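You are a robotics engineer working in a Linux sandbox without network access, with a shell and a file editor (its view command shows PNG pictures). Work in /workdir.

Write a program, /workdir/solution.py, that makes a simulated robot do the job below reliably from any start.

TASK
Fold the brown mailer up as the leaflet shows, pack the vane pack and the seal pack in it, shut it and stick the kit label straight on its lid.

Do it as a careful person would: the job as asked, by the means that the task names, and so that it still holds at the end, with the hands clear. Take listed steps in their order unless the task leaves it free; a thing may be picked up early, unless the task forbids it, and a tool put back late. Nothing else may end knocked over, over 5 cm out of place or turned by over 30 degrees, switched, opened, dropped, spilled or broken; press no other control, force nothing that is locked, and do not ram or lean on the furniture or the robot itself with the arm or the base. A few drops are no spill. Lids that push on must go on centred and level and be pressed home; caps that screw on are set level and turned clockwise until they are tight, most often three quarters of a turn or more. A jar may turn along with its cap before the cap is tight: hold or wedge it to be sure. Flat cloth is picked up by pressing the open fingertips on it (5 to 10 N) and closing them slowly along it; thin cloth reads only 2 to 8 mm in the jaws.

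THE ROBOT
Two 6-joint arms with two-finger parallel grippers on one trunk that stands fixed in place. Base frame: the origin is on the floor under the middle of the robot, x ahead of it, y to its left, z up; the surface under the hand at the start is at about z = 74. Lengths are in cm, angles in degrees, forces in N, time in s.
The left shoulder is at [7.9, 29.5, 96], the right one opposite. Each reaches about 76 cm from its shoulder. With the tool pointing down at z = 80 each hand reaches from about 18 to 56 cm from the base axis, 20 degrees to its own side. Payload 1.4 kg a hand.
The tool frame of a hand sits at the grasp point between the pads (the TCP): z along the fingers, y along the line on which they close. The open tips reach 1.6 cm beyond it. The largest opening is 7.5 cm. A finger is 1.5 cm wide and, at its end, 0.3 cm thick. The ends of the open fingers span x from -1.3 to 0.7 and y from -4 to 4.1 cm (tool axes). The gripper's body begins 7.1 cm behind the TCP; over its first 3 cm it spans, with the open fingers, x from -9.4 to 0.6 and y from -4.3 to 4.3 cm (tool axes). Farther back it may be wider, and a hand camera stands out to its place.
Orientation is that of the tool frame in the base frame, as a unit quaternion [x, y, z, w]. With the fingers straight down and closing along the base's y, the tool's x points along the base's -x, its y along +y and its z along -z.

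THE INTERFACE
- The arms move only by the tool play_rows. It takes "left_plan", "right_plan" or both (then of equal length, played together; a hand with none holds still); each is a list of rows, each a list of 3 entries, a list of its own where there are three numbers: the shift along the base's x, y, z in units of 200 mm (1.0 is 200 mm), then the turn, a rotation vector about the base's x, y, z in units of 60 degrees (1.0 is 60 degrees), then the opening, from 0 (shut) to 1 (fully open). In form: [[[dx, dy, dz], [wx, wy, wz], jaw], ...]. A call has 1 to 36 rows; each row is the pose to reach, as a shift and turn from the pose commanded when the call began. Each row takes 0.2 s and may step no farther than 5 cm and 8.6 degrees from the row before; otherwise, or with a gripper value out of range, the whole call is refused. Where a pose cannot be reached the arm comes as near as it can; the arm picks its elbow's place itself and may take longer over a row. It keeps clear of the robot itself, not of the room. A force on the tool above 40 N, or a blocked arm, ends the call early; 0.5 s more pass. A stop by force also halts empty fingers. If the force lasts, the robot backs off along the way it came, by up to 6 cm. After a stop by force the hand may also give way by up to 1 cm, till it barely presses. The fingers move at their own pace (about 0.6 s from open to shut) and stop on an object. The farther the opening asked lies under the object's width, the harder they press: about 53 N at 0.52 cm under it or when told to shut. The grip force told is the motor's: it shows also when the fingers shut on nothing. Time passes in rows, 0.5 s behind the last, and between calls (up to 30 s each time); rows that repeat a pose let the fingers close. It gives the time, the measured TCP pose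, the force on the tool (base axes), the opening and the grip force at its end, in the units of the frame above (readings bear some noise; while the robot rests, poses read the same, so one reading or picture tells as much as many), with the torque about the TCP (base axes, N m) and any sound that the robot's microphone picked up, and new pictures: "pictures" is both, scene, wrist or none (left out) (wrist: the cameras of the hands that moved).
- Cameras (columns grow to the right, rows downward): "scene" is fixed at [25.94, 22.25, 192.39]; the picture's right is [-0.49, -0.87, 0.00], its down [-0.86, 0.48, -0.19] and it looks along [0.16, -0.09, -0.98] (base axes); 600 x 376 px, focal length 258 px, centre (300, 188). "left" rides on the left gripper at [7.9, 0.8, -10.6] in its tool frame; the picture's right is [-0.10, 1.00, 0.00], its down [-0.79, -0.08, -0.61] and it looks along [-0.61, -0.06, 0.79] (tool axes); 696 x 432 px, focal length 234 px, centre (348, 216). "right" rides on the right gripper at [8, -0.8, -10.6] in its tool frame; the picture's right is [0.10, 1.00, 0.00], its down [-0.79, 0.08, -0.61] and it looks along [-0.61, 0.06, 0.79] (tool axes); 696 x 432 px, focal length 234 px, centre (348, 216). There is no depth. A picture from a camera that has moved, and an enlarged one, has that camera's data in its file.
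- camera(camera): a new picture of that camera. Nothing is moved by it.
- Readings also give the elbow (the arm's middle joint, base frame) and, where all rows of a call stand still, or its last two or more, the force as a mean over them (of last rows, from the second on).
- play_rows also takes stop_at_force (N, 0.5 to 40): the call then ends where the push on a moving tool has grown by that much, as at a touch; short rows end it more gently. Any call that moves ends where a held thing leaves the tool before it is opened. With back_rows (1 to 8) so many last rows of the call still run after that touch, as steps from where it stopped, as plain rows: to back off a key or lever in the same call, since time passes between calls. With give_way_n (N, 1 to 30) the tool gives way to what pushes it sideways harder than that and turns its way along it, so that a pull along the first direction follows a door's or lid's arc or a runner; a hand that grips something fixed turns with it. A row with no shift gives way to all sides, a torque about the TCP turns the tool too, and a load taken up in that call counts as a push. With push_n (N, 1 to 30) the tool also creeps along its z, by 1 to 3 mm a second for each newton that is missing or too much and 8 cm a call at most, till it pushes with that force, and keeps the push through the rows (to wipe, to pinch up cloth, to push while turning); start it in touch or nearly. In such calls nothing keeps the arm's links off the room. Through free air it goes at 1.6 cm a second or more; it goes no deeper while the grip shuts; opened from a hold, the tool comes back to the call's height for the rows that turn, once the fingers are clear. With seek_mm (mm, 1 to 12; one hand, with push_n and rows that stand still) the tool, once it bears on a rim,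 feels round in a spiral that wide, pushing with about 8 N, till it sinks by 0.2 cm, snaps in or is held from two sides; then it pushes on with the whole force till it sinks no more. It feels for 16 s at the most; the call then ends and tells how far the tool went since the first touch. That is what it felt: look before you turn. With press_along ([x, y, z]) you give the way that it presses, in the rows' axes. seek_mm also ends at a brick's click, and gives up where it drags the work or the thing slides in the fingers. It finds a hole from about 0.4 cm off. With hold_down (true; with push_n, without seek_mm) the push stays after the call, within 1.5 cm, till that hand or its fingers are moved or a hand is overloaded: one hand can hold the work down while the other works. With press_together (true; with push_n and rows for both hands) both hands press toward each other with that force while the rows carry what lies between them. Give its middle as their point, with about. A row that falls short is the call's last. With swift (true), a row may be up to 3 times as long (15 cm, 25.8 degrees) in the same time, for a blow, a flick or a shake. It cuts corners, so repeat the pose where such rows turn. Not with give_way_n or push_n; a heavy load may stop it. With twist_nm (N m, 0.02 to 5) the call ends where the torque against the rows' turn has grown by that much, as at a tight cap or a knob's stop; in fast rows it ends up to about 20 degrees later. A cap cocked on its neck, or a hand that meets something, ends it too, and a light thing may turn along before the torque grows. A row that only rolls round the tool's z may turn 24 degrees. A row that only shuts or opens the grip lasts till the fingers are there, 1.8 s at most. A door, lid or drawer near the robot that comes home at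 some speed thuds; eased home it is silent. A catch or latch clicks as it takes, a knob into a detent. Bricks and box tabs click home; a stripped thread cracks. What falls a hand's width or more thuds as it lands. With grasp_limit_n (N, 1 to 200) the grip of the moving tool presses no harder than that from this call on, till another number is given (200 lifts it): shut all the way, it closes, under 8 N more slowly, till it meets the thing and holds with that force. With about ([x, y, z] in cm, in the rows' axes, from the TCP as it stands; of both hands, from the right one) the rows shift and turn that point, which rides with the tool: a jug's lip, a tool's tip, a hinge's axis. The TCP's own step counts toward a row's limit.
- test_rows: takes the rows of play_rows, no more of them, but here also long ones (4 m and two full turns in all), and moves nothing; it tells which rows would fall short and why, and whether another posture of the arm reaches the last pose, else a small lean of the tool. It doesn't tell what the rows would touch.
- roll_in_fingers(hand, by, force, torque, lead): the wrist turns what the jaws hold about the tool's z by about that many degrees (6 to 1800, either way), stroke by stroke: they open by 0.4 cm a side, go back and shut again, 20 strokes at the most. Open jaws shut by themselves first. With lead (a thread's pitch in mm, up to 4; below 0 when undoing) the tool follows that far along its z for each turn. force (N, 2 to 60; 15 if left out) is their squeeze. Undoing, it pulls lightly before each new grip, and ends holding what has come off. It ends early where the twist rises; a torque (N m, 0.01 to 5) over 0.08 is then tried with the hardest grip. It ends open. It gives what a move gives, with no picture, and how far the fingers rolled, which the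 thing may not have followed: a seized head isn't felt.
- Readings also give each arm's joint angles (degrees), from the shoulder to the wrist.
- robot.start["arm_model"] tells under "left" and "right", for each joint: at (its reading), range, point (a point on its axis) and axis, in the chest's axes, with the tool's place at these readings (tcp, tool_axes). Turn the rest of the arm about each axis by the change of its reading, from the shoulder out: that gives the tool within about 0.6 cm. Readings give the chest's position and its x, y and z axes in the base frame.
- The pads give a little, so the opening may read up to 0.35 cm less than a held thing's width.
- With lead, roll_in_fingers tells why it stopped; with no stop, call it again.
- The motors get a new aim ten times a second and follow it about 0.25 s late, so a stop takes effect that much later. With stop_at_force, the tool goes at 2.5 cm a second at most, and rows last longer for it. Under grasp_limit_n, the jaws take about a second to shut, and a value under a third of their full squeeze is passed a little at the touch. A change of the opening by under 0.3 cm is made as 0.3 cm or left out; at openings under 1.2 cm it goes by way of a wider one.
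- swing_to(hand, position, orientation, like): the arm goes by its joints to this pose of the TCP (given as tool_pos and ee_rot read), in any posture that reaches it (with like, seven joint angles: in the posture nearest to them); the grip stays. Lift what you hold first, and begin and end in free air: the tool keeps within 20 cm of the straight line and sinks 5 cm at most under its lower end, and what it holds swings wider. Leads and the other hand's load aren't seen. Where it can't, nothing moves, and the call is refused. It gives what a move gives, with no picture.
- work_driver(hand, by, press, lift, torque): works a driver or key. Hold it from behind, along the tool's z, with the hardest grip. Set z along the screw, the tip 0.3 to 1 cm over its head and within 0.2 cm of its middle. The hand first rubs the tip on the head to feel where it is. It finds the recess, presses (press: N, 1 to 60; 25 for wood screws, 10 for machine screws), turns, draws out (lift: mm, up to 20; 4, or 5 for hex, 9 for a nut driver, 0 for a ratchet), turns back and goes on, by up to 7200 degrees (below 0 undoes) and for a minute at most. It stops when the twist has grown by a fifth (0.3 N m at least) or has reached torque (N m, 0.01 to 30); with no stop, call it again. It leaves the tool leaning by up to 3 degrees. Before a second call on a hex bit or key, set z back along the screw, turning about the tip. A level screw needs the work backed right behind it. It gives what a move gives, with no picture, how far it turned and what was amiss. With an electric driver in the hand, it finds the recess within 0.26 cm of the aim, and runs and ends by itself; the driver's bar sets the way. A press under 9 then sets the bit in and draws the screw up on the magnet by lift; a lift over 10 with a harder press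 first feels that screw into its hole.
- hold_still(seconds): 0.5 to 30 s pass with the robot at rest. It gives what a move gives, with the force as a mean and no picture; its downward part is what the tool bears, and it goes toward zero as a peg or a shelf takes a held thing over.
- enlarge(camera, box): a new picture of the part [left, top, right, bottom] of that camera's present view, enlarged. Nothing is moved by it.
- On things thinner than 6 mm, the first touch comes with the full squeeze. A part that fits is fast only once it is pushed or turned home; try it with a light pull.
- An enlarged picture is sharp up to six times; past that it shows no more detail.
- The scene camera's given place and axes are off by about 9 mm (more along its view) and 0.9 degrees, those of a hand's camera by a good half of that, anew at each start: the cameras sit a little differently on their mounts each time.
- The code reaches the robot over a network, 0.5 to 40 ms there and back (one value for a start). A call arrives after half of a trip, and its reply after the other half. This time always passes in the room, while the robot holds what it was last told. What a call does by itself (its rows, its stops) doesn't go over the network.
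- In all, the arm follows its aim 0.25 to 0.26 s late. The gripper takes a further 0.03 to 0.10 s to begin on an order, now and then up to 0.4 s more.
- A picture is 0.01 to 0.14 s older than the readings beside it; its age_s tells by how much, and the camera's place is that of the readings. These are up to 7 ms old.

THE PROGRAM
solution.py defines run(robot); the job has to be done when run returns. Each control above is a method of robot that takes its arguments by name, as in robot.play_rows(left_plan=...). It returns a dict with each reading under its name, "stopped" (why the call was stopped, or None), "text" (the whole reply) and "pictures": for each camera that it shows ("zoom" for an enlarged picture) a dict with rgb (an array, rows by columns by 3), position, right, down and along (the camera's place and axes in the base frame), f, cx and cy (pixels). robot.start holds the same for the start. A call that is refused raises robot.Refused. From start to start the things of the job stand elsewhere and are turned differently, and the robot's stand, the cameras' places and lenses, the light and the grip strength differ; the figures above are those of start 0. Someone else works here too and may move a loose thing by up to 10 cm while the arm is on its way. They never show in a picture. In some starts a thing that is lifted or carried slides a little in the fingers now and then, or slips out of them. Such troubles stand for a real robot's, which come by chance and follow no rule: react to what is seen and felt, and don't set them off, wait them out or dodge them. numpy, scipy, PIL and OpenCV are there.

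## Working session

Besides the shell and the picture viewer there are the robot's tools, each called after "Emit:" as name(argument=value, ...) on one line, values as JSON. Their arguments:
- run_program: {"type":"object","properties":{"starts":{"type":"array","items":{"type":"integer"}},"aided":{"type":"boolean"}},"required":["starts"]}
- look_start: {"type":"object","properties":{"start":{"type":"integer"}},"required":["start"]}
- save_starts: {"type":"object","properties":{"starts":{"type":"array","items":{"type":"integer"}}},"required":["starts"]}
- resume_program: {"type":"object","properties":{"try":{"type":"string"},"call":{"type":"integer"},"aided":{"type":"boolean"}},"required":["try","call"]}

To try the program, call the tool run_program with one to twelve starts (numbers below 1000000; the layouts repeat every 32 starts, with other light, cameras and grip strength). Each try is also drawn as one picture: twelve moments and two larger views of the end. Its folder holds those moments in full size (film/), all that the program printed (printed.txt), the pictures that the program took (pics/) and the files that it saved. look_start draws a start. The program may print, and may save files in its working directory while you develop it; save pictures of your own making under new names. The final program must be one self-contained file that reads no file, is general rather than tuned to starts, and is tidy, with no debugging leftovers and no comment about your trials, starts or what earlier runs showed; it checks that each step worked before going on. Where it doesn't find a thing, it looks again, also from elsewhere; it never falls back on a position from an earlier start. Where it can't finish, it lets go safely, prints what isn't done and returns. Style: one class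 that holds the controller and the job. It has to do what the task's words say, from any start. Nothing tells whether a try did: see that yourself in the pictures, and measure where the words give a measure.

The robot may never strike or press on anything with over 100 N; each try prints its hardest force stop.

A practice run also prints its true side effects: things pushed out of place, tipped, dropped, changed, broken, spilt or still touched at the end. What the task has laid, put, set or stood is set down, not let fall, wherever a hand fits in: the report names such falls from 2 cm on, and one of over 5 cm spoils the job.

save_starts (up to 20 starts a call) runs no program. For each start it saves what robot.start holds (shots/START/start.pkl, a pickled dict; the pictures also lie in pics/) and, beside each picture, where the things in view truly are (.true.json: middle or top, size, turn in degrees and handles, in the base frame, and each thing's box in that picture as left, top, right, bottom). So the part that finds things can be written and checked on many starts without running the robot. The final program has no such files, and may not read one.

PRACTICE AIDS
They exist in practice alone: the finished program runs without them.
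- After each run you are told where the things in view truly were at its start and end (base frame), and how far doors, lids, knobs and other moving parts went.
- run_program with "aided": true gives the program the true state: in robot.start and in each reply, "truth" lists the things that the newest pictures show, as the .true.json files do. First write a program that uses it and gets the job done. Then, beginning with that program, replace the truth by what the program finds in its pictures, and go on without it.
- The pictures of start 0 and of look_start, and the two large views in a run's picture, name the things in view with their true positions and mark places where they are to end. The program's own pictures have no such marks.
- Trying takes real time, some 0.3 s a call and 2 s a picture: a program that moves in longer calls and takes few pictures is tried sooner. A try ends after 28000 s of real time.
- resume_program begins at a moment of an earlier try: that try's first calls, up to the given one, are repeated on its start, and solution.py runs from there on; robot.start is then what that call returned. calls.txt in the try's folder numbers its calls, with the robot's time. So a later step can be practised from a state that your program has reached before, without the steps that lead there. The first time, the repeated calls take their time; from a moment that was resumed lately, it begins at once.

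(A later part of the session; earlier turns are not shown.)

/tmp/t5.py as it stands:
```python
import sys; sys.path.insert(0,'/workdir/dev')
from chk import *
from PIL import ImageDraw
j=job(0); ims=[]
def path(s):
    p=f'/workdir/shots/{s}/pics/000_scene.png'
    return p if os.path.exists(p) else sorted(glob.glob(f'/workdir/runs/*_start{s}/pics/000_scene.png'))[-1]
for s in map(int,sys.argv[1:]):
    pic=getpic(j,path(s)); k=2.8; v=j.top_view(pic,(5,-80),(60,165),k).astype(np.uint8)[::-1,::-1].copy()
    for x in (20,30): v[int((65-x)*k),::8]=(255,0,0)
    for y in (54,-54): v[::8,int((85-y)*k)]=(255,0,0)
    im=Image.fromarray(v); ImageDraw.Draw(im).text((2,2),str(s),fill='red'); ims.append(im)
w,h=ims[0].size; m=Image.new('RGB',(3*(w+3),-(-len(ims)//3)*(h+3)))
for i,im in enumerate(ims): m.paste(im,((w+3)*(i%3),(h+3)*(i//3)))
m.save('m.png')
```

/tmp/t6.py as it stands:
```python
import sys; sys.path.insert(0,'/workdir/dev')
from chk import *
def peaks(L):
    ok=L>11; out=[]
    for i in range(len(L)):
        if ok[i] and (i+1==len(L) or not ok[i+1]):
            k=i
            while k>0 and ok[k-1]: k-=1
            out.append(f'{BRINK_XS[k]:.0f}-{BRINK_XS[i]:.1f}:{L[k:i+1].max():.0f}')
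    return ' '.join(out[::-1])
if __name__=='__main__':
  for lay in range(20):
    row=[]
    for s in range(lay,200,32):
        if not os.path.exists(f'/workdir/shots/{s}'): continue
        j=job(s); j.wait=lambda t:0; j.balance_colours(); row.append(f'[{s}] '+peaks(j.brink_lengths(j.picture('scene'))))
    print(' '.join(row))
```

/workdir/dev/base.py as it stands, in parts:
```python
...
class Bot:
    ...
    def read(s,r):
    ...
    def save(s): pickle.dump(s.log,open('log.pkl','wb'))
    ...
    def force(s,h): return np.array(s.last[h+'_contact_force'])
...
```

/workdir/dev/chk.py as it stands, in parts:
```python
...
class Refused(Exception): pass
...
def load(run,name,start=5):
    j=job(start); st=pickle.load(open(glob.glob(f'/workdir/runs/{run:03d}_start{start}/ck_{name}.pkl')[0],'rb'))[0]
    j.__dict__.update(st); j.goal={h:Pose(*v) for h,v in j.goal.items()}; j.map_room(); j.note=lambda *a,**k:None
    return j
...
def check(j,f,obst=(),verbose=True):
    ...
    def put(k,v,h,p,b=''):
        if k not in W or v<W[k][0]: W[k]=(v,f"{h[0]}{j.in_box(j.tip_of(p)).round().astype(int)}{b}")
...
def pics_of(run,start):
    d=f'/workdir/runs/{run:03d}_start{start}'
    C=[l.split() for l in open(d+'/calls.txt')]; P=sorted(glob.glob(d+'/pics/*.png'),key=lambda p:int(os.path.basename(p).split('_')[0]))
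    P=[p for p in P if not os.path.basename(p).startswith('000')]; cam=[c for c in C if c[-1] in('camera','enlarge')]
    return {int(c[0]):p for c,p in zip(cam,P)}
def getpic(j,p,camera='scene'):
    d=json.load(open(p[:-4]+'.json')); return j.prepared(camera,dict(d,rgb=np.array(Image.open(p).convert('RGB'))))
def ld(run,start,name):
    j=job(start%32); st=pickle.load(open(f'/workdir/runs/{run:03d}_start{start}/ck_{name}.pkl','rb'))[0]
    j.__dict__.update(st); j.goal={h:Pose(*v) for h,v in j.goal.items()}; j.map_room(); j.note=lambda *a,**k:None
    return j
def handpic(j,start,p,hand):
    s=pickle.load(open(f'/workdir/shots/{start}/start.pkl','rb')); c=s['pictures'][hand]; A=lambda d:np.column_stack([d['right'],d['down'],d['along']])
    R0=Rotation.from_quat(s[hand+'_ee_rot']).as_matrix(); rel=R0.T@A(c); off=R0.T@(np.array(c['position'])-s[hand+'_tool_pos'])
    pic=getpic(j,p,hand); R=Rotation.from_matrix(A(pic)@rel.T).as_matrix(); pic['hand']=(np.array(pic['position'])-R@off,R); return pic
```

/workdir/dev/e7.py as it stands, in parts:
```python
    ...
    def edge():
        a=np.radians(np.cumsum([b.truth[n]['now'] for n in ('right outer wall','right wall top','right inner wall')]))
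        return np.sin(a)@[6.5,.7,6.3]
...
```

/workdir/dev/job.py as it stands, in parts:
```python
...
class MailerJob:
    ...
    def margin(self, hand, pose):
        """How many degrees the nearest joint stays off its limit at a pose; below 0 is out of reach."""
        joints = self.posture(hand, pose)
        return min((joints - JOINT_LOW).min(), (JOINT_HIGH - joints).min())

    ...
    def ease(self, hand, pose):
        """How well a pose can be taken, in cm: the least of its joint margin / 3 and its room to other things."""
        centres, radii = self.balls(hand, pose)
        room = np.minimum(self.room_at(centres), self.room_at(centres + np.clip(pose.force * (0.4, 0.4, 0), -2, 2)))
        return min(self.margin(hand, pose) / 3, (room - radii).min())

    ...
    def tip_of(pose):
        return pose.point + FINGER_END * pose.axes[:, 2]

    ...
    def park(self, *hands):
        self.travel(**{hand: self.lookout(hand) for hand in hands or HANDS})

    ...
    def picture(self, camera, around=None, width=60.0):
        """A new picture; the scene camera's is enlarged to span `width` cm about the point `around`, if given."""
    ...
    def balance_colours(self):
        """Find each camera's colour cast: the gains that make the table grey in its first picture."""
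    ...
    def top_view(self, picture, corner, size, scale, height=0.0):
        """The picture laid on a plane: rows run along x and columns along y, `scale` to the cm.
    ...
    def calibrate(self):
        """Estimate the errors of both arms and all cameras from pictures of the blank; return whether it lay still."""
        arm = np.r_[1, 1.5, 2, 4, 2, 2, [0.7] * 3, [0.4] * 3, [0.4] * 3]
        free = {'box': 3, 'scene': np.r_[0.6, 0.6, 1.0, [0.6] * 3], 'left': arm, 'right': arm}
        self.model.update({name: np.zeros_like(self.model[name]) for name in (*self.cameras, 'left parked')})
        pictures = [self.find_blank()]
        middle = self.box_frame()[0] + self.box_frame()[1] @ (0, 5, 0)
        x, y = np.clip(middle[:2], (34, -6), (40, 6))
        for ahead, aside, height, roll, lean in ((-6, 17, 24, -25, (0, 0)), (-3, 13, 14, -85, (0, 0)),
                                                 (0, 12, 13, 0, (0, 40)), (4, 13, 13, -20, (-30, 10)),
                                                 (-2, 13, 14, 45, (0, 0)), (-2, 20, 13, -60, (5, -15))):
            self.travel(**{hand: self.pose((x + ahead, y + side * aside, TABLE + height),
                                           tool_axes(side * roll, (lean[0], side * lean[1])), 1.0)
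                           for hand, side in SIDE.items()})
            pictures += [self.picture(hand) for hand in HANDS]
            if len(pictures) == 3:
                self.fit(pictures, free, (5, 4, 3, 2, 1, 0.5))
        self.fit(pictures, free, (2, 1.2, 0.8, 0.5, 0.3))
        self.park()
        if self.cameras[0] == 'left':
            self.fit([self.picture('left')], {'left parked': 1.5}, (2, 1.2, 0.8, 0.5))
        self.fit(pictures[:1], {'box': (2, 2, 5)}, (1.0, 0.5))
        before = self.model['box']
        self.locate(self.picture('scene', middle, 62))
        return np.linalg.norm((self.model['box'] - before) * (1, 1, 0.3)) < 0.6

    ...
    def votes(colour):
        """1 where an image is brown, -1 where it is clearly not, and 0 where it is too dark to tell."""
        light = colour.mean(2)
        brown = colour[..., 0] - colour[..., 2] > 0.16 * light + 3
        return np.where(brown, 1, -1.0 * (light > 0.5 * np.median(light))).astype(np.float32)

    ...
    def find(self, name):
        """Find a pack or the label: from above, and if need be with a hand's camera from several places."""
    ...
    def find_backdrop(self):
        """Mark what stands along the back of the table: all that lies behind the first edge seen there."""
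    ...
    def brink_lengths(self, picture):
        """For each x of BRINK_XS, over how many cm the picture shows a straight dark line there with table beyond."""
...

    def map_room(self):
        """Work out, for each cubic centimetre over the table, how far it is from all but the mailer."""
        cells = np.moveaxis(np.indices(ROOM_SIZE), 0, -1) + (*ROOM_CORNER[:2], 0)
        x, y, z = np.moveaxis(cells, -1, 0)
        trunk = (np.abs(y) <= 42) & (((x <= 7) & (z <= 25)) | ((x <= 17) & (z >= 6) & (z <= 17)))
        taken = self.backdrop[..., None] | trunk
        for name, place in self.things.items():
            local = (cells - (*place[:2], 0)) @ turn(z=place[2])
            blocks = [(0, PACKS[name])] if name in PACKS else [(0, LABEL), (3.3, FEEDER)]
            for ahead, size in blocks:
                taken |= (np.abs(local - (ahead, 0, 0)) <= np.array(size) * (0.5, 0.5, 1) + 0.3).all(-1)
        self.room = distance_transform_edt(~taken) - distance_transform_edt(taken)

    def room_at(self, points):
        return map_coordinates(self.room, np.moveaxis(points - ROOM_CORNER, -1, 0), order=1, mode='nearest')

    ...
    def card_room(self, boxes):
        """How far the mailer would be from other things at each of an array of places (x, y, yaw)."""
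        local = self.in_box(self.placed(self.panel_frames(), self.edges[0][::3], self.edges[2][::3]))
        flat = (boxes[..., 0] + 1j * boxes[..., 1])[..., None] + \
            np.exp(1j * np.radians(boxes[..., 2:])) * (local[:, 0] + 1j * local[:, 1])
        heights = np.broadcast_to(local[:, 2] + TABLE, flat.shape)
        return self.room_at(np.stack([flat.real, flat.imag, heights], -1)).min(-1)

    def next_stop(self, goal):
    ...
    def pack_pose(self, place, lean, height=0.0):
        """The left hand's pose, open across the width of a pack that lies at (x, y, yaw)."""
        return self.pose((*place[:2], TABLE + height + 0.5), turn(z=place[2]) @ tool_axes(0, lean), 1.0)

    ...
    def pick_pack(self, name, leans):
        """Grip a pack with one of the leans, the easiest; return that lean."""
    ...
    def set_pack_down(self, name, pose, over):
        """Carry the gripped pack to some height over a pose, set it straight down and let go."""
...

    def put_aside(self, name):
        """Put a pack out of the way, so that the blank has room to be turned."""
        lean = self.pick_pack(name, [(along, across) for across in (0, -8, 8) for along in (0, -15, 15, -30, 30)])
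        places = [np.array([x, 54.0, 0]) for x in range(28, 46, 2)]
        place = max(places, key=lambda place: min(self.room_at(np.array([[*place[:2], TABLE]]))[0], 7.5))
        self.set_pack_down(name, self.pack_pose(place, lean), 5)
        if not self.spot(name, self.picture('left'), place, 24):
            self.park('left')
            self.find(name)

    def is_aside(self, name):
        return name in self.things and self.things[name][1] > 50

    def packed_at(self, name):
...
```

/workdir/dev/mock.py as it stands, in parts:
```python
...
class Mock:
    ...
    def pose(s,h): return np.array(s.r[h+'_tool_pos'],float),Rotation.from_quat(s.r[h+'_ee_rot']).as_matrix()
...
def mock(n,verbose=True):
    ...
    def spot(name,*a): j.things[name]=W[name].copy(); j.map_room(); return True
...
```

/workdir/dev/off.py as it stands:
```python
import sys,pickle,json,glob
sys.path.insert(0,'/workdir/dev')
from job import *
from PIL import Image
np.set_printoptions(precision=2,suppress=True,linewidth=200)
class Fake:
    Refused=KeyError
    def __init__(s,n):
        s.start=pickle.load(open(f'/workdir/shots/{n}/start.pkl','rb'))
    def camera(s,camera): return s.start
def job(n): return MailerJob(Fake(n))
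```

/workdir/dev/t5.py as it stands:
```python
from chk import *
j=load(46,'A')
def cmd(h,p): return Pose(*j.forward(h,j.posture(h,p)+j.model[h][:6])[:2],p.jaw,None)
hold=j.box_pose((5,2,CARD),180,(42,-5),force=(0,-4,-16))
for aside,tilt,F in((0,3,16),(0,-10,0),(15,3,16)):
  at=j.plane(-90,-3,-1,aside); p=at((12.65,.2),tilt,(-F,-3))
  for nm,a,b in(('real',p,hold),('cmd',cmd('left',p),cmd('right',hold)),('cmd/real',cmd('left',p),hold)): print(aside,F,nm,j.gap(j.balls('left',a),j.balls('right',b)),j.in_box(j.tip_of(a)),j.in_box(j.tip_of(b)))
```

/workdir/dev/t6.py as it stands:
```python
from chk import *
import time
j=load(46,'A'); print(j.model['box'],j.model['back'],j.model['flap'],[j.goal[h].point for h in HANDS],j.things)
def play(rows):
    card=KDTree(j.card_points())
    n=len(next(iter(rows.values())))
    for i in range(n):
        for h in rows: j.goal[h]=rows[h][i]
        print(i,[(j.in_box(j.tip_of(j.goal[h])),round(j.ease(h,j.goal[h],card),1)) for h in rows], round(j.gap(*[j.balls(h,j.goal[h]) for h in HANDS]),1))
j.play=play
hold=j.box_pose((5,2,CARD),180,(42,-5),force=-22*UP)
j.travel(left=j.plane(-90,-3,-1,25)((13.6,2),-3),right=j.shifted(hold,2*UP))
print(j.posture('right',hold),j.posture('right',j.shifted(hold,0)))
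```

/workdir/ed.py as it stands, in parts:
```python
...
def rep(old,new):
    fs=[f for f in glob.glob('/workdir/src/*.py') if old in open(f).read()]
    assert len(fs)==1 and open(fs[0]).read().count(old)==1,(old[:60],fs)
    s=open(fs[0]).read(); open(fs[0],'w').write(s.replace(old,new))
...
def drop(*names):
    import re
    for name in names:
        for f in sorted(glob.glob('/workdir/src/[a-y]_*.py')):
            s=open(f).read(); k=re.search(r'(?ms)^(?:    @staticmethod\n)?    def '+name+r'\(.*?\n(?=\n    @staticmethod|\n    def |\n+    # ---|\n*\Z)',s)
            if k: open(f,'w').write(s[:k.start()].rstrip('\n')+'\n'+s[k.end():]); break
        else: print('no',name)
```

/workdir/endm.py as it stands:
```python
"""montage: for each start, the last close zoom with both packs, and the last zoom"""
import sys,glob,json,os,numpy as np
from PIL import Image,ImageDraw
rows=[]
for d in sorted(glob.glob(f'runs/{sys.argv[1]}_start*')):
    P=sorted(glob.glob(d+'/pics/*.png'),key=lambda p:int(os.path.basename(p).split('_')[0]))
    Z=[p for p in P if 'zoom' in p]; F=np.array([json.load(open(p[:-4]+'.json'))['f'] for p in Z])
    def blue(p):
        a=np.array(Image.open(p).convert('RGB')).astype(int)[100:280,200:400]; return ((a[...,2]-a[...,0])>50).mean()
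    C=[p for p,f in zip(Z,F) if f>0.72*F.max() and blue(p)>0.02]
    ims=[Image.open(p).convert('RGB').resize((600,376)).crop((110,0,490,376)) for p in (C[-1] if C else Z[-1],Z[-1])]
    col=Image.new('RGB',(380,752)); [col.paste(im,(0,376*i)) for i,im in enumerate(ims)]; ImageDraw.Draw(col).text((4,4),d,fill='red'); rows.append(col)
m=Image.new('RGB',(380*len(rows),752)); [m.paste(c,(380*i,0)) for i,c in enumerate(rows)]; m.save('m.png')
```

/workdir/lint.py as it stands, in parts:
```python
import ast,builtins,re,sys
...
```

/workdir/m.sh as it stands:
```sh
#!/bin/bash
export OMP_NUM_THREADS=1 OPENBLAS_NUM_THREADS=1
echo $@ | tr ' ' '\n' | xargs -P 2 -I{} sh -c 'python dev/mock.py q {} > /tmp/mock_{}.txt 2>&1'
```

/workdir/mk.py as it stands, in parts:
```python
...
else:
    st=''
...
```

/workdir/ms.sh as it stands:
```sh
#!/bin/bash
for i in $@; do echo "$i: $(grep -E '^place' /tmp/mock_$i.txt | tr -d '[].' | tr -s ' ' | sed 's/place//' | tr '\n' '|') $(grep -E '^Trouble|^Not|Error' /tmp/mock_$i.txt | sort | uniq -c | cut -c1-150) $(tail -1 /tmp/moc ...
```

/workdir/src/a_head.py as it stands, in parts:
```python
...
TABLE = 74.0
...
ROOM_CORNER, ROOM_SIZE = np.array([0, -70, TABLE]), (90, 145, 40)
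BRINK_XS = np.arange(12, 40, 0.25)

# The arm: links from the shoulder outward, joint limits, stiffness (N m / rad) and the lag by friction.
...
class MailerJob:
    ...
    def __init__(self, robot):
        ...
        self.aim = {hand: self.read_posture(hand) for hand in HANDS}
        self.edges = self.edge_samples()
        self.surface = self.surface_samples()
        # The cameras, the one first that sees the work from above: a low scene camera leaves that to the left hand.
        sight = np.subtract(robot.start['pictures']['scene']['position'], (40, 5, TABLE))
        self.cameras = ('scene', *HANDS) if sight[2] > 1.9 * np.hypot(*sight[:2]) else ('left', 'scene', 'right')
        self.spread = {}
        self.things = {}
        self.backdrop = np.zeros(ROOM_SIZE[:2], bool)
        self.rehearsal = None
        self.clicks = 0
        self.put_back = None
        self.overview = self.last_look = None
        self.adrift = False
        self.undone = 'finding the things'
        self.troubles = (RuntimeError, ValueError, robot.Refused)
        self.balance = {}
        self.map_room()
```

```bash
cd /workdir; cat > /tmp/t7.py <<'E'
import sys; sys.path.insert(0,'/workdir/dev'); sys.path.insert(0,'/tmp')
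from chk import *
from t6 import peaks
for d in sorted(glob.glob('/workdir/runs/1[12]*/ck_look1.pkl')):
    run,s=d.split('/')[-2].split('_start'); j=ld(int(run),int(s),'look1'); L=[]
    for p in j.pictures:
        p.setdefault('tilt',None); L.append(j.brink_lengths(p))
    print(run,s,' | '.join(p['camera'][0]+' '+peaks(l) for p,l in zip(j.pictures,L)),'|| sum',peaks(sum(L)))
j=job(0); pic=getpic(j,'/workdir/runs/130_start27/pics/048_scene.png'); print(27,peaks(j.brink_lengths(pic)))
for s in range(20,27):
    print(s,peaks(j.brink_lengths(getpic(j,glob.glob(f'/workdir/runs/1[23][09]_start{s}/pics/000_scene.png')[0]))))
E
python /tmp/t7.py
```

```text
[ 42.07  -0.56 -89.68] [87.34] [12.] [array([27. , 44. , 99.6]), array([ 27. , -44. ,  99.6])] {'label': array([ 55.6, -31.1, -28. ]), 'vane pack': array([28., 54.,  0.]), 'seal pack': array([40., 54.,  0.])}Traceback (most recent call last):
  File "/tmp/t7.py", line 3, in <module>
    from t6 import peaks
  File "/workdir/dev/t6.py", line 12, in <module>
    j.travel(left=j.plane(-90,-3,-1,25)((13.6,2),-3),right=j.shifted(hold,2*UP))
    ~~~~~~~~^^^^^^^^^^^^^^^^^^^^^^^^^^^^^^^^^^^^^^^^^^^^^^^^^^^^^^^^^^^^^^^^^^^^
  File "/workdir/dev/job.py", line 449, in travel
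    self.move(step=4.5, **paths)
    ~~~~~~~~~^^^^^^^^^^^^^^^^^^^
  File "/workdir/dev/job.py", line 318, in move
    self.play({hand: poses[1:] + poses[-1:] * dwell for hand, poses in rows.items()})
    ~~~~~~~~~^^^^^^^^^^^^^^^^^^^^^^^^^^^^^^^^^^^^^^^^^^^^^^^^^^^^^^^^^^^^^^^^^^^^^^^^
  File "/workdir/dev/t6.py", line 9, in play
    print(i,[(j.in_box(j.tip_of(j.goal[h])),round(j.ease(h,j.goal[h],card),1)) for h in rows], round(j.gap(*[j.balls(h,j.goal[h]) for h in HANDS]),1))
                                                  ~~~~~~^^^^^^^^^^^^^^^^^^
TypeError: MailerJob.ease() takes 3 positional arguments but 4 were given
```

```bash
cd /workdir; cp /tmp/t6.py /tmp/brk.py; sed -i 's/from t6 import/from brk import/' /tmp/t7.py; python /tmp/t7.py
```

```text
Traceback (most recent call last):
  File "/tmp/t7.py", line 6, in <module>
    for p in j.pictures:
             ^^^^^^^^^^
AttributeError: 'MailerJob' object has no attribute 'pictures'. Did you mean: 'picture'?
```

```bash
cd /workdir; cat dev/stages.py | head -50; cat > /tmp/t7.py <<'E'
import sys; sys.path.insert(0,'/workdir/dev'); sys.path.insert(0,'/tmp')
from chk import *
from brk import peaks
for d in sorted(glob.glob('/workdir/runs/1[12]*/ck_look1.pkl')):
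    run,s=d.split('/')[-2].split('_start'); run,s=int(run),int(s); j=ld(run,s,'look1'); L=[]
    n=pickle.load(open(d,'rb'))[1]; P=pics_of(run,s); pics=[]
    for c in ('zoom','left','right'):
        p=[v for k,v in P.items() if k<=n and v.endswith(c+'.png')][-1]
        pics.append(getpic(j,p) if c=='zoom' else handpic(j,s if os.path.exists(f'shots/{s}') else s%32,p,c))
    L=[j.brink_lengths(p) for p in pics]
    print(run,s,' | '.join(p['camera'][0]+' '+peaks(l) for p,l in zip(pics,L)),'|| sum',peaks(sum(L)))
j=job(0); pic=getpic(j,'/workdir/runs/130_start27/pics/048_scene.png'); print(27,peaks(j.brink_lengths(pic)))
for s in range(20,27):
    print(s,peaks(j.brink_lengths(getpic(j,glob.glob(f'/workdir/runs/1[23][09]_start{s}/pics/000_scene.png')[0]))))
E
python /tmp/t7.py
```

```text
def key(what): return '_'.join(w for w in what.split() if w not in('the','in','wall','pack','on','turning','putting','raising','locking','sticking','creasing','shutting'))
class Stop(BaseException): pass
def whole(j,last=None):
    """the job with a checkpoint after every look and step"""
    if not hasattr(j,'passed'): j.passed=[]; j.looks=0
    achieve,look,survey=j.achieve,j.look,j.survey
    def ach(what,*a,**k):
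        if what in j.passed: return
        print('=====',what,f"clock {j.readings['clock']:.0f}"); achieve(what,*a,**k); j.passed.append(what); checkpoint(j,key(what))
        if key(what)==last: raise Stop
    def lk():
        if j.rehearsal is not None: return
        look(); j.looks+=1; t=j.robot.truth
        for i,p in enumerate(j.__dict__.pop('pictures')): overlay(j,p,f'look{j.looks:02d}_{i}.jpg')
        b=t['brown mailer']; e=j.model['box']-(*b['centre'][:2],b['yaw']); e[2]=wrap(e[2])
        print(f"LOOK {j.looks} #{j.robot.n} box {j.model['box'].round(1)} err {e.round(1)}",*[f"{short(n)}={j.angle(n):.0f}/{t[TN[n]]['now']:.0f}" for n in TN if TN[n] in t and (abs(j.angle(n)-t[TN[n]]['now'])>4 or (j.spread.get(n,0)>1 and abs(j.angle(n))>4))])
        checkpoint(j,f'look{j.looks}')
    def sur():
        if 'survey' in j.passed: return
        survey(); j.passed.append('survey'); print('things',j.things); checkpoint(j,'survey')
    j.achieve,j.look,j.survey=ach,lk,sur
    if 'putting the vane pack aside' in j.passed and 'putting the seal pack aside' in j.passed: j.clear_packs=lambda:None
    try: j.work()
    except Stop: pass
    j.note('END')
112 1 s 20-21.0:67 14-15.5:22 | l 21-21.5:18 | r  || sum 20-21.5:67 14-15.5:22
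112 2 s 16-18.2:80 | l  | r 32-31.8:12 || sum 32-31.8:12 16-18.2:80
112 3 s 16-17.8:70 | l  | r  || sum 16-17.8:70
112 9 s 25-26.0:28 16-17.2:56 | l  | r 32-31.8:13 25-26.5:34 || sum 32-31.8:13 25-26.5:60 16-17.2:56
114 10 s 20-21.5:78 17-18.2:56 | l  | r  || sum 20-21.5:78 17-18.2:56
114 11 s 20-20.8:89 15-16.5:62 | l  | r 31-31.8:13 || sum 31-31.8:13 20-20.8:89 15-16.5:62
114 6 s 20-21.2:100 16-16.8:72 | l  | r 32-31.8:12 || sum 32-31.8:12 20-21.2:100 16-16.8:72
114 7 s 20-21.2:65 16-17.2:42 | l  | r 21-21.5:21 || sum 20-21.5:85 16-17.2:42
117 14 s 20-21.0:40 14-15.8:34 | l  | r 31-31.5:13 20-21.2:22 || sum 31-31.5:13 20-21.2:57 14-15.8:34
117 15 s 15-17.0:57 | l  | r 31-31.5:13 || sum 31-31.5:13 15-17.0:57
117 42 s 20-21.0:30 15-16.5:29 | l  | r  || sum 20-21.0:30 15-16.5:29
117 5 s 19-20.8:100 16-17.2:87 | l  | r 31-31.2:13 || sum 31-31.2:13 19-20.8:100 16-17.2:87
122 34 s 15-17.8:67 | l  | r 31-31.2:12 || sum 31-31.2:12 15-17.8:67
122 35 s 15-17.0:83 | l  | r  || sum 15-17.0:83
122 42 s 20-20.5:14 15-16.5:29 | l 21-21.0:12 | r  || sum 21-21.0:12 20-20.5:14 15-16.5:29
122 47 s 15-17.2:65 | l  | r 32-31.8:13 || sum 32-31.8:13 15-17.2:65
123 16 s 24-25.8:75 14-15.5:38 | l 24-26.0:85 | r 24-26.5:90 23-23.2:14 || sum 24-26.5:238 23-23.2:14 14-15.5:38
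123 17 s 20-21.0:106 15-16.2:70 | l  | r 31-31.2:13 20-21.0:20 || sum 31-31.2:13 20-21.0:126 15-16.2:70
123 18 s 20-21.2:104 15-16.5:99 | l 20-21.2:32 | r  || sum 20-21.2:129 15-16.5:99
123 19 s 20-20.8:49 17-17.5:50 | l  | r  || sum 20-20.8:49 17-17.5:50
128 138 s 20-20.8:64 14-15.8:40 | l  | r  || sum 20-20.8:64 14-15.8:40
128 142 s 19-20.5:79 16-17.0:84 | l  | r 31-31.2:13 || sum 31-31.2:13 19-20.5:79 16-17.0:84
128 145 s 20-21.5:61 | l  | r 31-31.5:12 20-21.0:27 || sum 31-31.5:12 20-21.5:87
128 79 s 15-17.5:48 | l  | r 31-31.5:12 || sum 31-31.5:12 15-17.5:48
27 31-32.0:58 16-17.2:46
20 39-39.8:14 25-26.5:42 14-15.5:42
21 20-21.0:88 15-16.5:46
22 25-26.2:79 15-16.5:42
23 17-17.5:16 12-13.5:34
24 20-20.5:32 15-16.0:44
25 23-24.8:52 16-17.0:17 13-14.8:45
26 24-25.0:29 19-20.0:15 14-15.8:48
```

```bash
cd /workdir; cat > /tmp/e.py <<'E'
from ed import *
drop('brink_lengths')
rep('''BRINK_XS = np.arange(12, 40, 0.25)
''','')
rep('''    def map_room(self):''','''    def find_brink(self):
        """Find the table's near edge: the farthest long dark line across the work with light table beyond it."""
        lengths = 0
        for camera in self.cameras:
            view = self.top_view(self.picture(camera), (12, -66), (28, 132), 4)
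            light, card = view.mean(2), cv2.dilate(np.uint8(self.votes(view) > 0), np.ones((9, 9), np.uint8))
            beyond = np.minimum(light[4:-4], light[8:])
            line = (light[:-8] < 0.92 * beyond) & (light[:-8] > 0) & (beyond > 0.5 * np.percentile(light, 90))
            line = cv2.dilate(np.uint8(line & (card[:-8] == 0)), np.ones((2, 3), np.uint8))
            lengths += cv2.morphologyEx(line, cv2.MORPH_OPEN, np.ones((1, 49), np.uint8)).sum(1) / 4
        self.check(lengths.max() > 26, "the table's edge is not to be seen")
        self.brink = 12 + np.flatnonzero(lengths > 26)[-1] / 4
        print('brink', self.brink, lengths.max())  # debug

    def map_room(self):''')
rep('''        self.park()
        self.find_backdrop()
''','''        self.park()
        self.find_backdrop()
        self.find_brink()
''')
rep('''        self.backdrop = np.zeros(ROOM_SIZE[:2], bool)
''','''        self.backdrop = np.zeros(ROOM_SIZE[:2], bool)
        self.brink = 0.0
''')
rep('''        """How well a pose can be taken, in cm: the least of its joint margin / 3 and its room to other things."""
''','''        """How well a pose can be taken, in cm.

        That is the least of its joint margin / 3, its room to other things and, where it bears on the
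        table, how far it keeps off the table's edge.
        """
        tip = self.tip_of(pose)
        footing = tip[0] - self.brink if tip[2] < TABLE + 1 or pose.force[2] < -5 else np.inf
''')
rep("return min(self.margin(hand, pose) / 3, (room - radii).min())","return min(self.margin(hand, pose) / 3, (room - radii).min(), footing)")
rep('''        """How far the mailer would be from other things at each of an array of places (x, y, yaw)."""''',
'''        """How far the mailer would be from other things, and from tipping off the table, at places (x, y, yaw)."""''')
rep('''        return self.room_at(np.stack([flat.real, flat.imag, heights], -1)).min(-1)
''','''        footing = np.minimum(boxes[..., 0], flat.real.mean(-1)) - self.brink - 5
        return np.minimum(self.room_at(np.stack([flat.real, flat.imag, heights], -1)).min(-1), footing)
''')
rep('''        lean = self.pick_pack(name, [(along, across) for across in (0, -8, 8) for along in (0, -15, 15, -30, 30)])
        places = [np.array([x, 54.0, 0]) for x in range(28, 46, 2)]
''','''        places = [np.array([max(self.brink, 21) + x, 54.0, 0]) for x in range(7, 23, 2)]
        leans = [(along, across) for across in (0, -8, 8) for along in (0, -15, 15, -30, 30)
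                 if self.margin('left', self.pack_pose(places[-1], (along, across), 7)) > 0]
        lean = self.pick_pack(name, leans)
''')
E
PYTHONPATH=. python /tmp/e.py; python mk.py; python lint.py; cat dev/mock.py; python - <<'E'
import sys; sys.path.insert(0,'dev')
from chk import *
j=job(0)
for x in (28,34,40,42,46,50,53,56,58):
    print(x,[round(min(j.margin('left',j.pack_pose(np.array([x,54.,0]),(al,0),h)) for h in (0,7))) for al in (-30,-27,-15,0,15,30)])
E
```

```text
undefined attrs set()
undefined names set()
unused set() set()
long lines []
"""ideal offline run: the world follows the program's own model; finds Python errors and reach problems"""
import sys,pickle,json,time,traceback; sys.path.insert(0,'/workdir/dev')
from job import *
np.set_printoptions(precision=2,suppress=True,linewidth=200)
class Mock:
    class Refused(Exception): pass
    def __init__(s,n):
        s.start=pickle.load(open(f'/workdir/shots/{n}/start.pkl','rb')); s.r={k:v for k,v in s.start.items() if k!='pictures'}; s.r['text']=''; s.r['stopped']=None; s.n=0; s.r['clock']=0; s.worst={}
        s.cams={}
        for c,p in s.start['pictures'].items():
            A=np.column_stack([p['right'],p['down'],p['along']]); P=np.array(p['position'])
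            if c in HANDS: t,R=s.pose(c); A,P=R.T@A,R.T@(P-t)
            s.cams[c]=(P,A,p['f'],p['cx'],p['cy'],p['rgb'].shape[:2])
    def pose(s,h): return np.array(s.r[h+'_tool_pos'],float),Rotation.from_quat(s.r[h+'_ee_rot']).as_matrix()
    def play_rows(s,**k):
        s.n+=1; j=s.j; P0={h:s.pose(h) for h in HANDS}; n=len(next(iter(k.values()))); assert 1<=n<=36
        for i in range(n):
            for h in HANDS:
                if h+'_plan' in k:
                    d,w,jaw=k[h+'_plan'][i]; s.r[h+'_tool_pos']=P0[h][0]+20*np.array(d); s.r[h+'_ee_rot']=Rotation.from_matrix(turn(*60*np.array(w))@P0[h][1]).as_quat(); s.r[h+'_grip_width']=7.5*jaw
        s.r['clock']+=.2*n+.5; j.clicks+=1; return dict(s.r)
    def hold_still(s,seconds): assert .5<=seconds<=30; s.n+=1; s.r['clock']+=seconds; return dict(s.r)
    def render(s,c,box=None):
        P,A,f,cx,cy,(H,W)=s.cams[c]; j=s.j
        if c in HANDS: t,R=s.pose(c); P,A=t+R@P,R@A
        if box: z=W/(box[2]-box[0]); f,cx,cy=f*z,(cx-box[0])*z,(cy-box[1])*z
        im=np.full((H,W,3),170,np.uint8); pic=dict(position=P,right=A[:,0],down=A[:,1],along=A[:,2],f=f,cx=cx,cy=cy)
        def poly(Q,col):
            u,d=j.project(pic,Q,(P,A))
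            if (d>1).sum()>2: cv2.fillPoly(im,[np.round((u[d>1]-.5)*8).astype(np.int32)],col,cv2.LINE_AA,3)
        for q in j.faces(): poly(q,(170,130,90))
        return dict(pic,rgb=im)
    def camera(s,camera): s.n+=1; return dict(pictures={camera:s.render(camera)},text='')
    def enlarge(s,camera,box): s.n+=1; return dict(pictures={'zoom':s.render(camera,box)},text='')
def mock(n,verbose=True):
    r=Mock(n); j=r.j=MailerJob(r); j.note=lambda *a,**k:None
    T={t['name']:t for t in json.load(open(f'/workdir/shots/{n}/pics/000_scene.true.json'))['things']} if 0 else None
    import glob
    T={}
    for f in glob.glob(f'/workdir/shots/{n}/pics/*.true.json'):
        d=json.load(open(f)); T.update({t['name']:t for t in (d if isinstance(d,list) else d['things'])})
    W={k:np.array([*T[v]['centre'][:2],T[v]['yaw']+o],float) for k,v,o in(('vane pack','vane pack',0),('seal pack','seal pack',0),('label','kit label',90),('box','brown mailer',0))}
    def find_blank(): j.model['box']=W['box'].copy(); return j.picture('scene',j.box_frame()[0],62)
    def spot(name,*a): j.things[name]=W[name].copy(); j.map_room(); return True
    def pull(name,place,f=j.pull_nearer): f(name,place); W[name][:2]+=polar(heading(j.mount['left'][:2]-place[:2]),8)
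    packed={}
    def down(name,pose,over,f=j.set_pack_down):
        f(name,pose,over); W[name]=np.r_[j.tip_of(pose)[:2],0]
        if over>6: packed[name]=j.in_box(j.tip_of(pose))[0]
    def packed_at(name,f=j.packed_at): f(name); return packed.get(name)
    def pinch(hand,name): j.move(dwell=4,**{hand:j.goal[hand]._replace(jaw=0.)})
    def wait(t,f=j.wait): f(t); j.clicks+=1
    def wing(h,f=j.fold_wing): f(h); j.creased(h+' wing',97)
    st={}
    def lshift(place,h,within,slope=0,f=j.label_shift):
        if j.rehearsal is None and not st.get('ran'): st['ran']=1; f(place,h,within,slope)
        return None if within==2.5 and not st.get('stuck') else np.zeros(3)
    def stick(g,f=j.stick_label): f(g); st['stuck']=j.rehearsal is None
    def backdrop():
        j.backdrop[max(int(W['label'][0]+13),68):]=True; j.map_room()
    j.find_blank,j.spot,j.pull_nearer,j.set_pack_down,j.packed_at,j.pinch,j.wait,j.fold_wing,j.label_shift,j.stick_label,j.find_backdrop=find_blank,spot,pull,down,packed_at,pinch,wait,wing,lshift,stick,backdrop
    j.holds=lambda n:True; j.overrun=lambda h:0; j.fingertip=lambda h:j.tip_of(j.goal[h])
    if not verbose:
        j.calibrate=lambda:(find_blank(),True)[1]; j.look=lambda:j.rehearsal is None and j.park()
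    ach=j.achieve
    def a(what,*x,**k):
        t=time.time(); c=r.r['clock']; ach(what,*x,**k); print(f'== {what} {r.r["clock"]-c:.0f}s cpu {time.time()-t:.0f} box',j.model['box'].round())
    j.achieve=a; j.work(); print('start',n,'clock',round(r.r['clock']),'calls',r.n); return j
if __name__=='__main__':
    for n in sys.argv[2:]: mock(int(n),sys.argv[1]=='v')
28 [38, 40, 48, 39, 25, 9]
34 [46, 49, 51, 34, 16, -5]
40 [57, 60, 47, 26, 2, -23]
42 [62, 61, 45, 23, -10, -23]
46 [63, 58, 40, 13, -13, -23]
50 [59, 54, 33, -10, -13, -23]
53 [53, 48, 19, -10, -13, -23]
56 [41, 35, -10, -10, -12, -23]
58 [32, 23, -10, -10, -12, -23]
```

Emit:
save_starts(starts=[27,59,91])

```text
shots/27: start.pkl, pics/000_scene.true.json, pics/000_right.true.json, pics/000_left.true.json
shots/59: start.pkl, pics/000_scene.true.json, pics/000_right.true.json, pics/000_left.true.json
shots/91: start.pkl, pics/000_scene.true.json, pics/000_right.true.json, pics/000_left.true.json
```

```bash
cd /workdir; cat > /tmp/e.py <<'E'
from ed import *
put('''    def put_aside(self, name):
        """Put a pack out of the way, so that the blank has room to be turned."""
        others = np.array([place[:2] for other, place in self.things.items() if other != name])
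        places = [np.array([max(self.brink, 21) + x, 54.0, 0]) for x in range(7, 25, 2)]
        place = max(places, key=lambda place: min(*np.linalg.norm(others - place[:2], axis=1), 11.5))
        leans = [(along, across) for across in (0, -8, 8) for along in (0, -15, 15, -30, 30)
                 if self.margin('left', self.pack_pose(place, (along, across), 7)) > 5]
        lean = self.pick_pack(name, leans)
        self.set_pack_down(name, self.pack_pose(place, lean), 5)
        if not self.spot(name, self.picture('left'), place, 24):
            self.park('left')
            self.find(name)
''')
E
PYTHONPATH=. python /tmp/e.py; python mk.py x22; python - <<'E'
s=open('dev/mock.py').read()
s=s.replace("    j.holds=lambda n:True;","""    import os
    def brink(): j.brink=float(os.environ.get('BRINK',{27:32,9:27,16:27,20:27,22:27}.get(n%32,21.5)))
    j.find_brink=brink
    j.holds=lambda n:True;""")
open('dev/mock.py','w').write(s)
E
python - <<'E'
import sys; sys.path.insert(0,'dev')
from chk import *
for s in (27,59,91,9,137,16,80,5,141,74,136,79,18):
    j=job(s); j.wait=lambda t:0; j.balance_colours(); print(s,end=' '); j.find_brink()
E
./m.sh 27 9; ./ms.sh 27 9; cat /tmp/mock_27.txt | grep -v "^lacks\|^stray\|^packed" | cut -c1-150
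```

```text
27 brink 31.75 41.25
59 brink 31.0 79.75
91 brink 31.5 97.0
9 brink 27.25 83.75
137 brink 27.25 142.75
16 brink 26.5 130.5
80 brink 27.25 181.5
5 brink 22.0 105.0
141 brink 21.5 42.75
74 brink 19.0 51.75
136 brink 22.5 52.25
79 brink 18.25 86.5
18 brink 22.0 156.25
27:  41 0 0 27| 43 0 -90 36| 41 10 -90 26| 41 -2 -90 29| 39 0 -90 13| 43 9 -18 54|  start 27 clock 989 calls 438
9:  37 0 0 23| 43 0 -90 36| 41 -10 -90 27| 41 0 -90 85| 37 6 -90 22| 43 9 -18 28|  start 9 clock 976 calls 428
== putting the seal pack aside 19s cpu 1 box [49.  3. 87.]
== putting the vane pack aside 19s cpu 1 box [49.  3. 87.]
here [48.8  3.  87. ] -9
place [41.  0.  0.] 2.7
== raising the back wall 149s cpu 11 box [41.  0.  0.]
here [41.  0.  0.] -9
place [ 43.   0. -90.] 3.6
carry flap left [3.38 3.38 3.38 3.38 3.38 3.38]
== raising the front wall 73s cpu 5 box [ 43.   0. -90.]
here [ 43.   0. -90.] 4.9
== turning in the left ears 67s cpu 2 box [ 43.   0. -90.]
here [ 43.   0. -90.] 4.9
== locking the left side 90s cpu 2 box [ 43.   0. -90.]
here [ 43.   0. -90.] -2.1
place [ 41.  10. -90.] 2.6
carry front left [3.71 3.56 3.32]
== turning in the right ears 86s cpu 6 box [ 41.  10. -90.]
here [ 41.  10. -90.] 2.9
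== locking the right side 81s cpu 2 box [ 41.  10. -90.]
here [ 41.  10. -90.] 3.5
== packing the vane pack 25s cpu 2 box [ 41.  10. -90.]
here [ 41.  10. -90.] 3.5
== packing the seal pack 22s cpu 2 box [ 41.  10. -90.]
here [ 41.  10. -90.] 2.9
== creasing the flap 38s cpu 2 box [ 41.  10. -90.]
here [ 41.  10. -90.] 2.9
== turning in the left wing 34s cpu 2 box [ 41.  10. -90.]
here [ 41.  10. -90.] -4.1
place [ 41.  -2. -90.] 2.9
carry front left [1.93 1.93 1.93]
== turning in the right wing 55s cpu 7 box [ 41.  -2. -90.]
here [ 41.  -2. -90.] -3.4
place [ 39.   0. -90.] 1.3
carry front left [2.09 2.09 2.09]
== shutting the lid 73s cpu 9 box [ 39.   0. -90.]
label scene [-14.3  -2.7 -10. ] 0.02907412355662398
label left [-16. -16.   0.] 0.0
label right [-16. -16.   0.] 0.0
plan ((0, 90), 15, 0)
here [ 39.   0. -90.] -9
place [ 43.   9. -18.] 5.4
== sticking the label on 80s cpu 12 box [ 43.   9. -18.]
start 27 clock 989 calls 438
```

```bash
cd /workdir; cat > /tmp/e.py <<'E'
from ed import *
rep('''        self.check(lengths.max() > 26, "the table's edge is not to be seen")
        self.brink = 12 + np.flatnonzero(lengths > 26)[-1] / 4
''','''        self.brink = 12 + np.flatnonzero(lengths > 26).max(initial=0) / 4
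''')
E
PYTHONPATH=. python /tmp/e.py; python mk.py x22; cat > /tmp/t8.py <<'E'
import sys; sys.path.insert(0,'/workdir/dev')
from chk import *
import collections
D=collections.defaultdict(list); j=job(0)
L=[(int(d.split('/')[-1]),d+'/pics/000_scene.png') for d in glob.glob('/workdir/shots/*')]+[(s,glob.glob(f'/workdir/runs/1[23][09]_start{s}/pics/000_scene.png')[0]) for s in range(20,27)]
for s,p in L:
    view=j.top_view(getpic(j,p),(22,45),(40,55),4).transpose(1,0,2)[::-1]; light=view.mean(2); beyond=np.minimum(light[4:-4],light[8:])
    line=(light[:-8]<0.92*beyond)&(light[:-8]>0)&(beyond>0.5*np.percentile(light,90)); line=cv2.dilate(np.uint8(line),np.ones((2,3),np.uint8))
    l=cv2.morphologyEx(line,cv2.MORPH_OPEN,np.ones((1,49),np.uint8)).sum(1)/4; k=np.flatnonzero(l>22)
    D[s%32].append(round(100-k[-1]/4) if len(k) else None)
print(dict(sorted(D.items())))
E
python /tmp/t8.py; BRINK=36.5 ./m.sh 27 59; ./ms.sh 27 59
```

```text
{0: [68, None, 69, 70, 71], 1: [80, 78, None, 78, 86], 2: [74, 74, 73, 76, 74], 3: [68, 67, 72, 69, None], 4: [63, None, 63, None, None], 5: [69, 69, None, 68, 71], 6: [73, 74, 74, 71, 71], 7: [71, 66, 68, 66, 72], 8: [None, 76, None, 74, 73], 9: [86, 86, None, 84, 84], 10: [None, 70, None, None, None], 11: [82, 81, 78, 78, 76], 12: [None, None, 78, None, None], 13: [86, 86, 84, 86, 84], 14: [62, 63, 65, 66], 15: [73, 68, 69, 70], 16: [68, 70, 70, None], 17: [72, None, None, 69], 18: [79, 74, None, 75, 79, 80], 19: [None, None, 79, 77], 20: [80], 21: [78], 22: [70], 23: [80], 24: [68], 25: [55], 26: [72], 27: [72, None, 76]}
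27:  45 0 0 30| 45 0 -90 30| 45 10 -102 22| 45 0 -90 24| 41 2 -96 -12| 45 9 -18 29|  start 27 clock 1025 calls 451
59:  45 0 0 30| 45 0 -90 30| 45 10 -102 22| 45 0 -90 24| 41 2 -96 -12| 45 9 -18 29|  start 59 clock 1024 calls 451
```

```bash
cd /workdir; python /tmp/t5.py 25 4 14; python endm.py 130 >/dev/null; cp m.png /tmp/m130.png; python /tmp/t5.py 25 4 14; python - <<'E'
from PIL import Image
a,b=Image.open('/workdir/m.png'),Image.open('/tmp/m130.png').crop((0,0,1140,752))
m=Image.new('RGB',(a.size[0],a.size[1]+752)); m.paste(a,(0,0)); m.paste(b,(0,a.size[1])); m.save('/workdir/m.png')
E
for s in 24 25 26; do echo "$s: $(cat runs/130_start$s/printed.txt | cut -c1-200)"; done
```

```text
24: 
25: 
26: 
```

View /workdir/m.png

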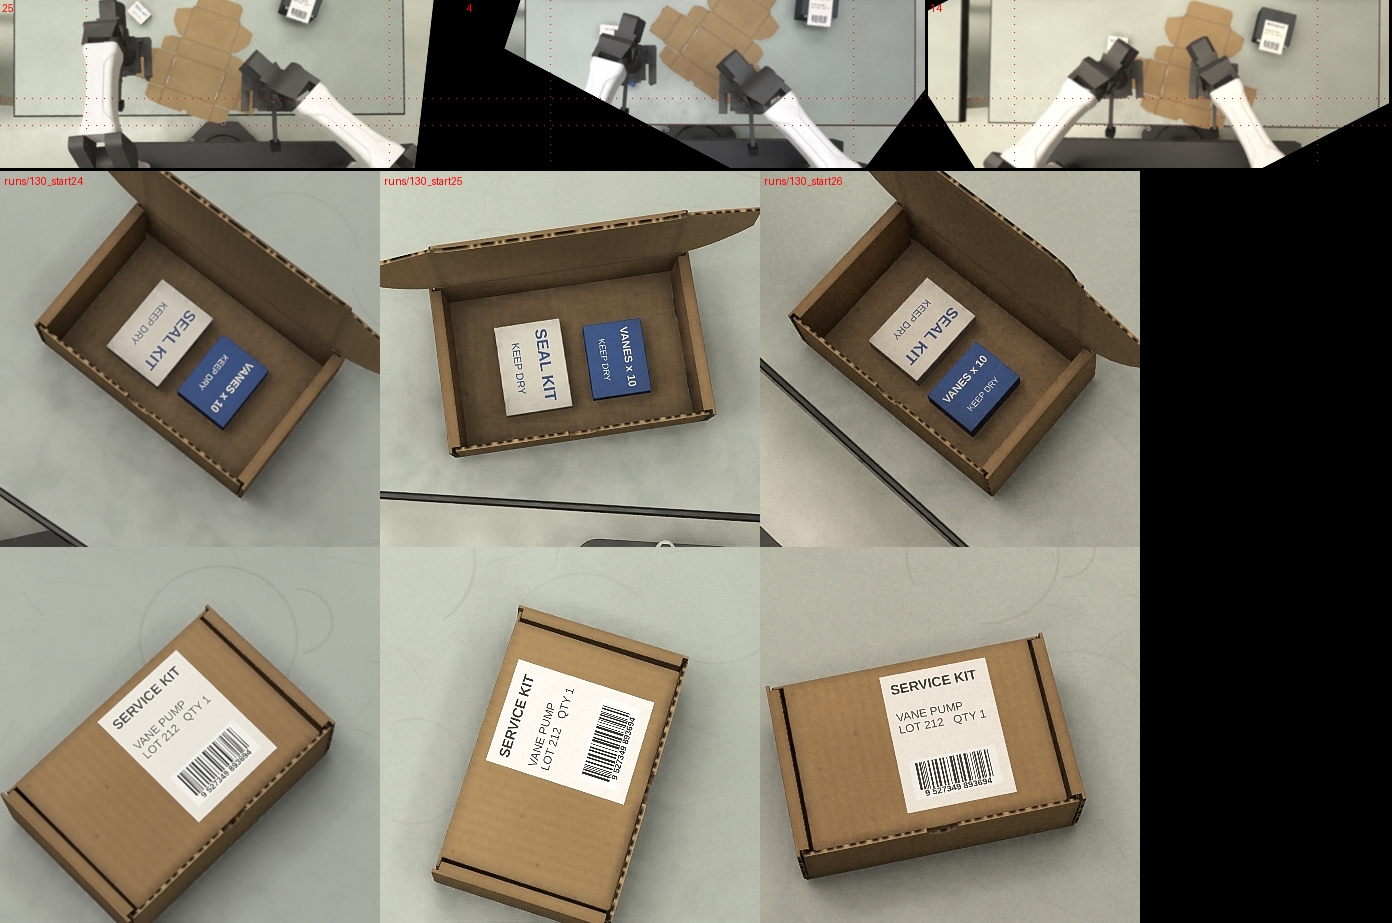

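```bash
cd /workdir; python mk.py; python lint.py; grep -n "print(" solution.py; cp -r src /tmp/src_131; cp solution.py /tmp/solution_131.py
```

```text
undefined attrs set()
undefined names set()
unused set() set()
long lines []
1933:                print(f'Trouble with {what}: {trouble}.')
1974:            print(f'Not done: {self.undone}, and all after it ({trouble}).')
```

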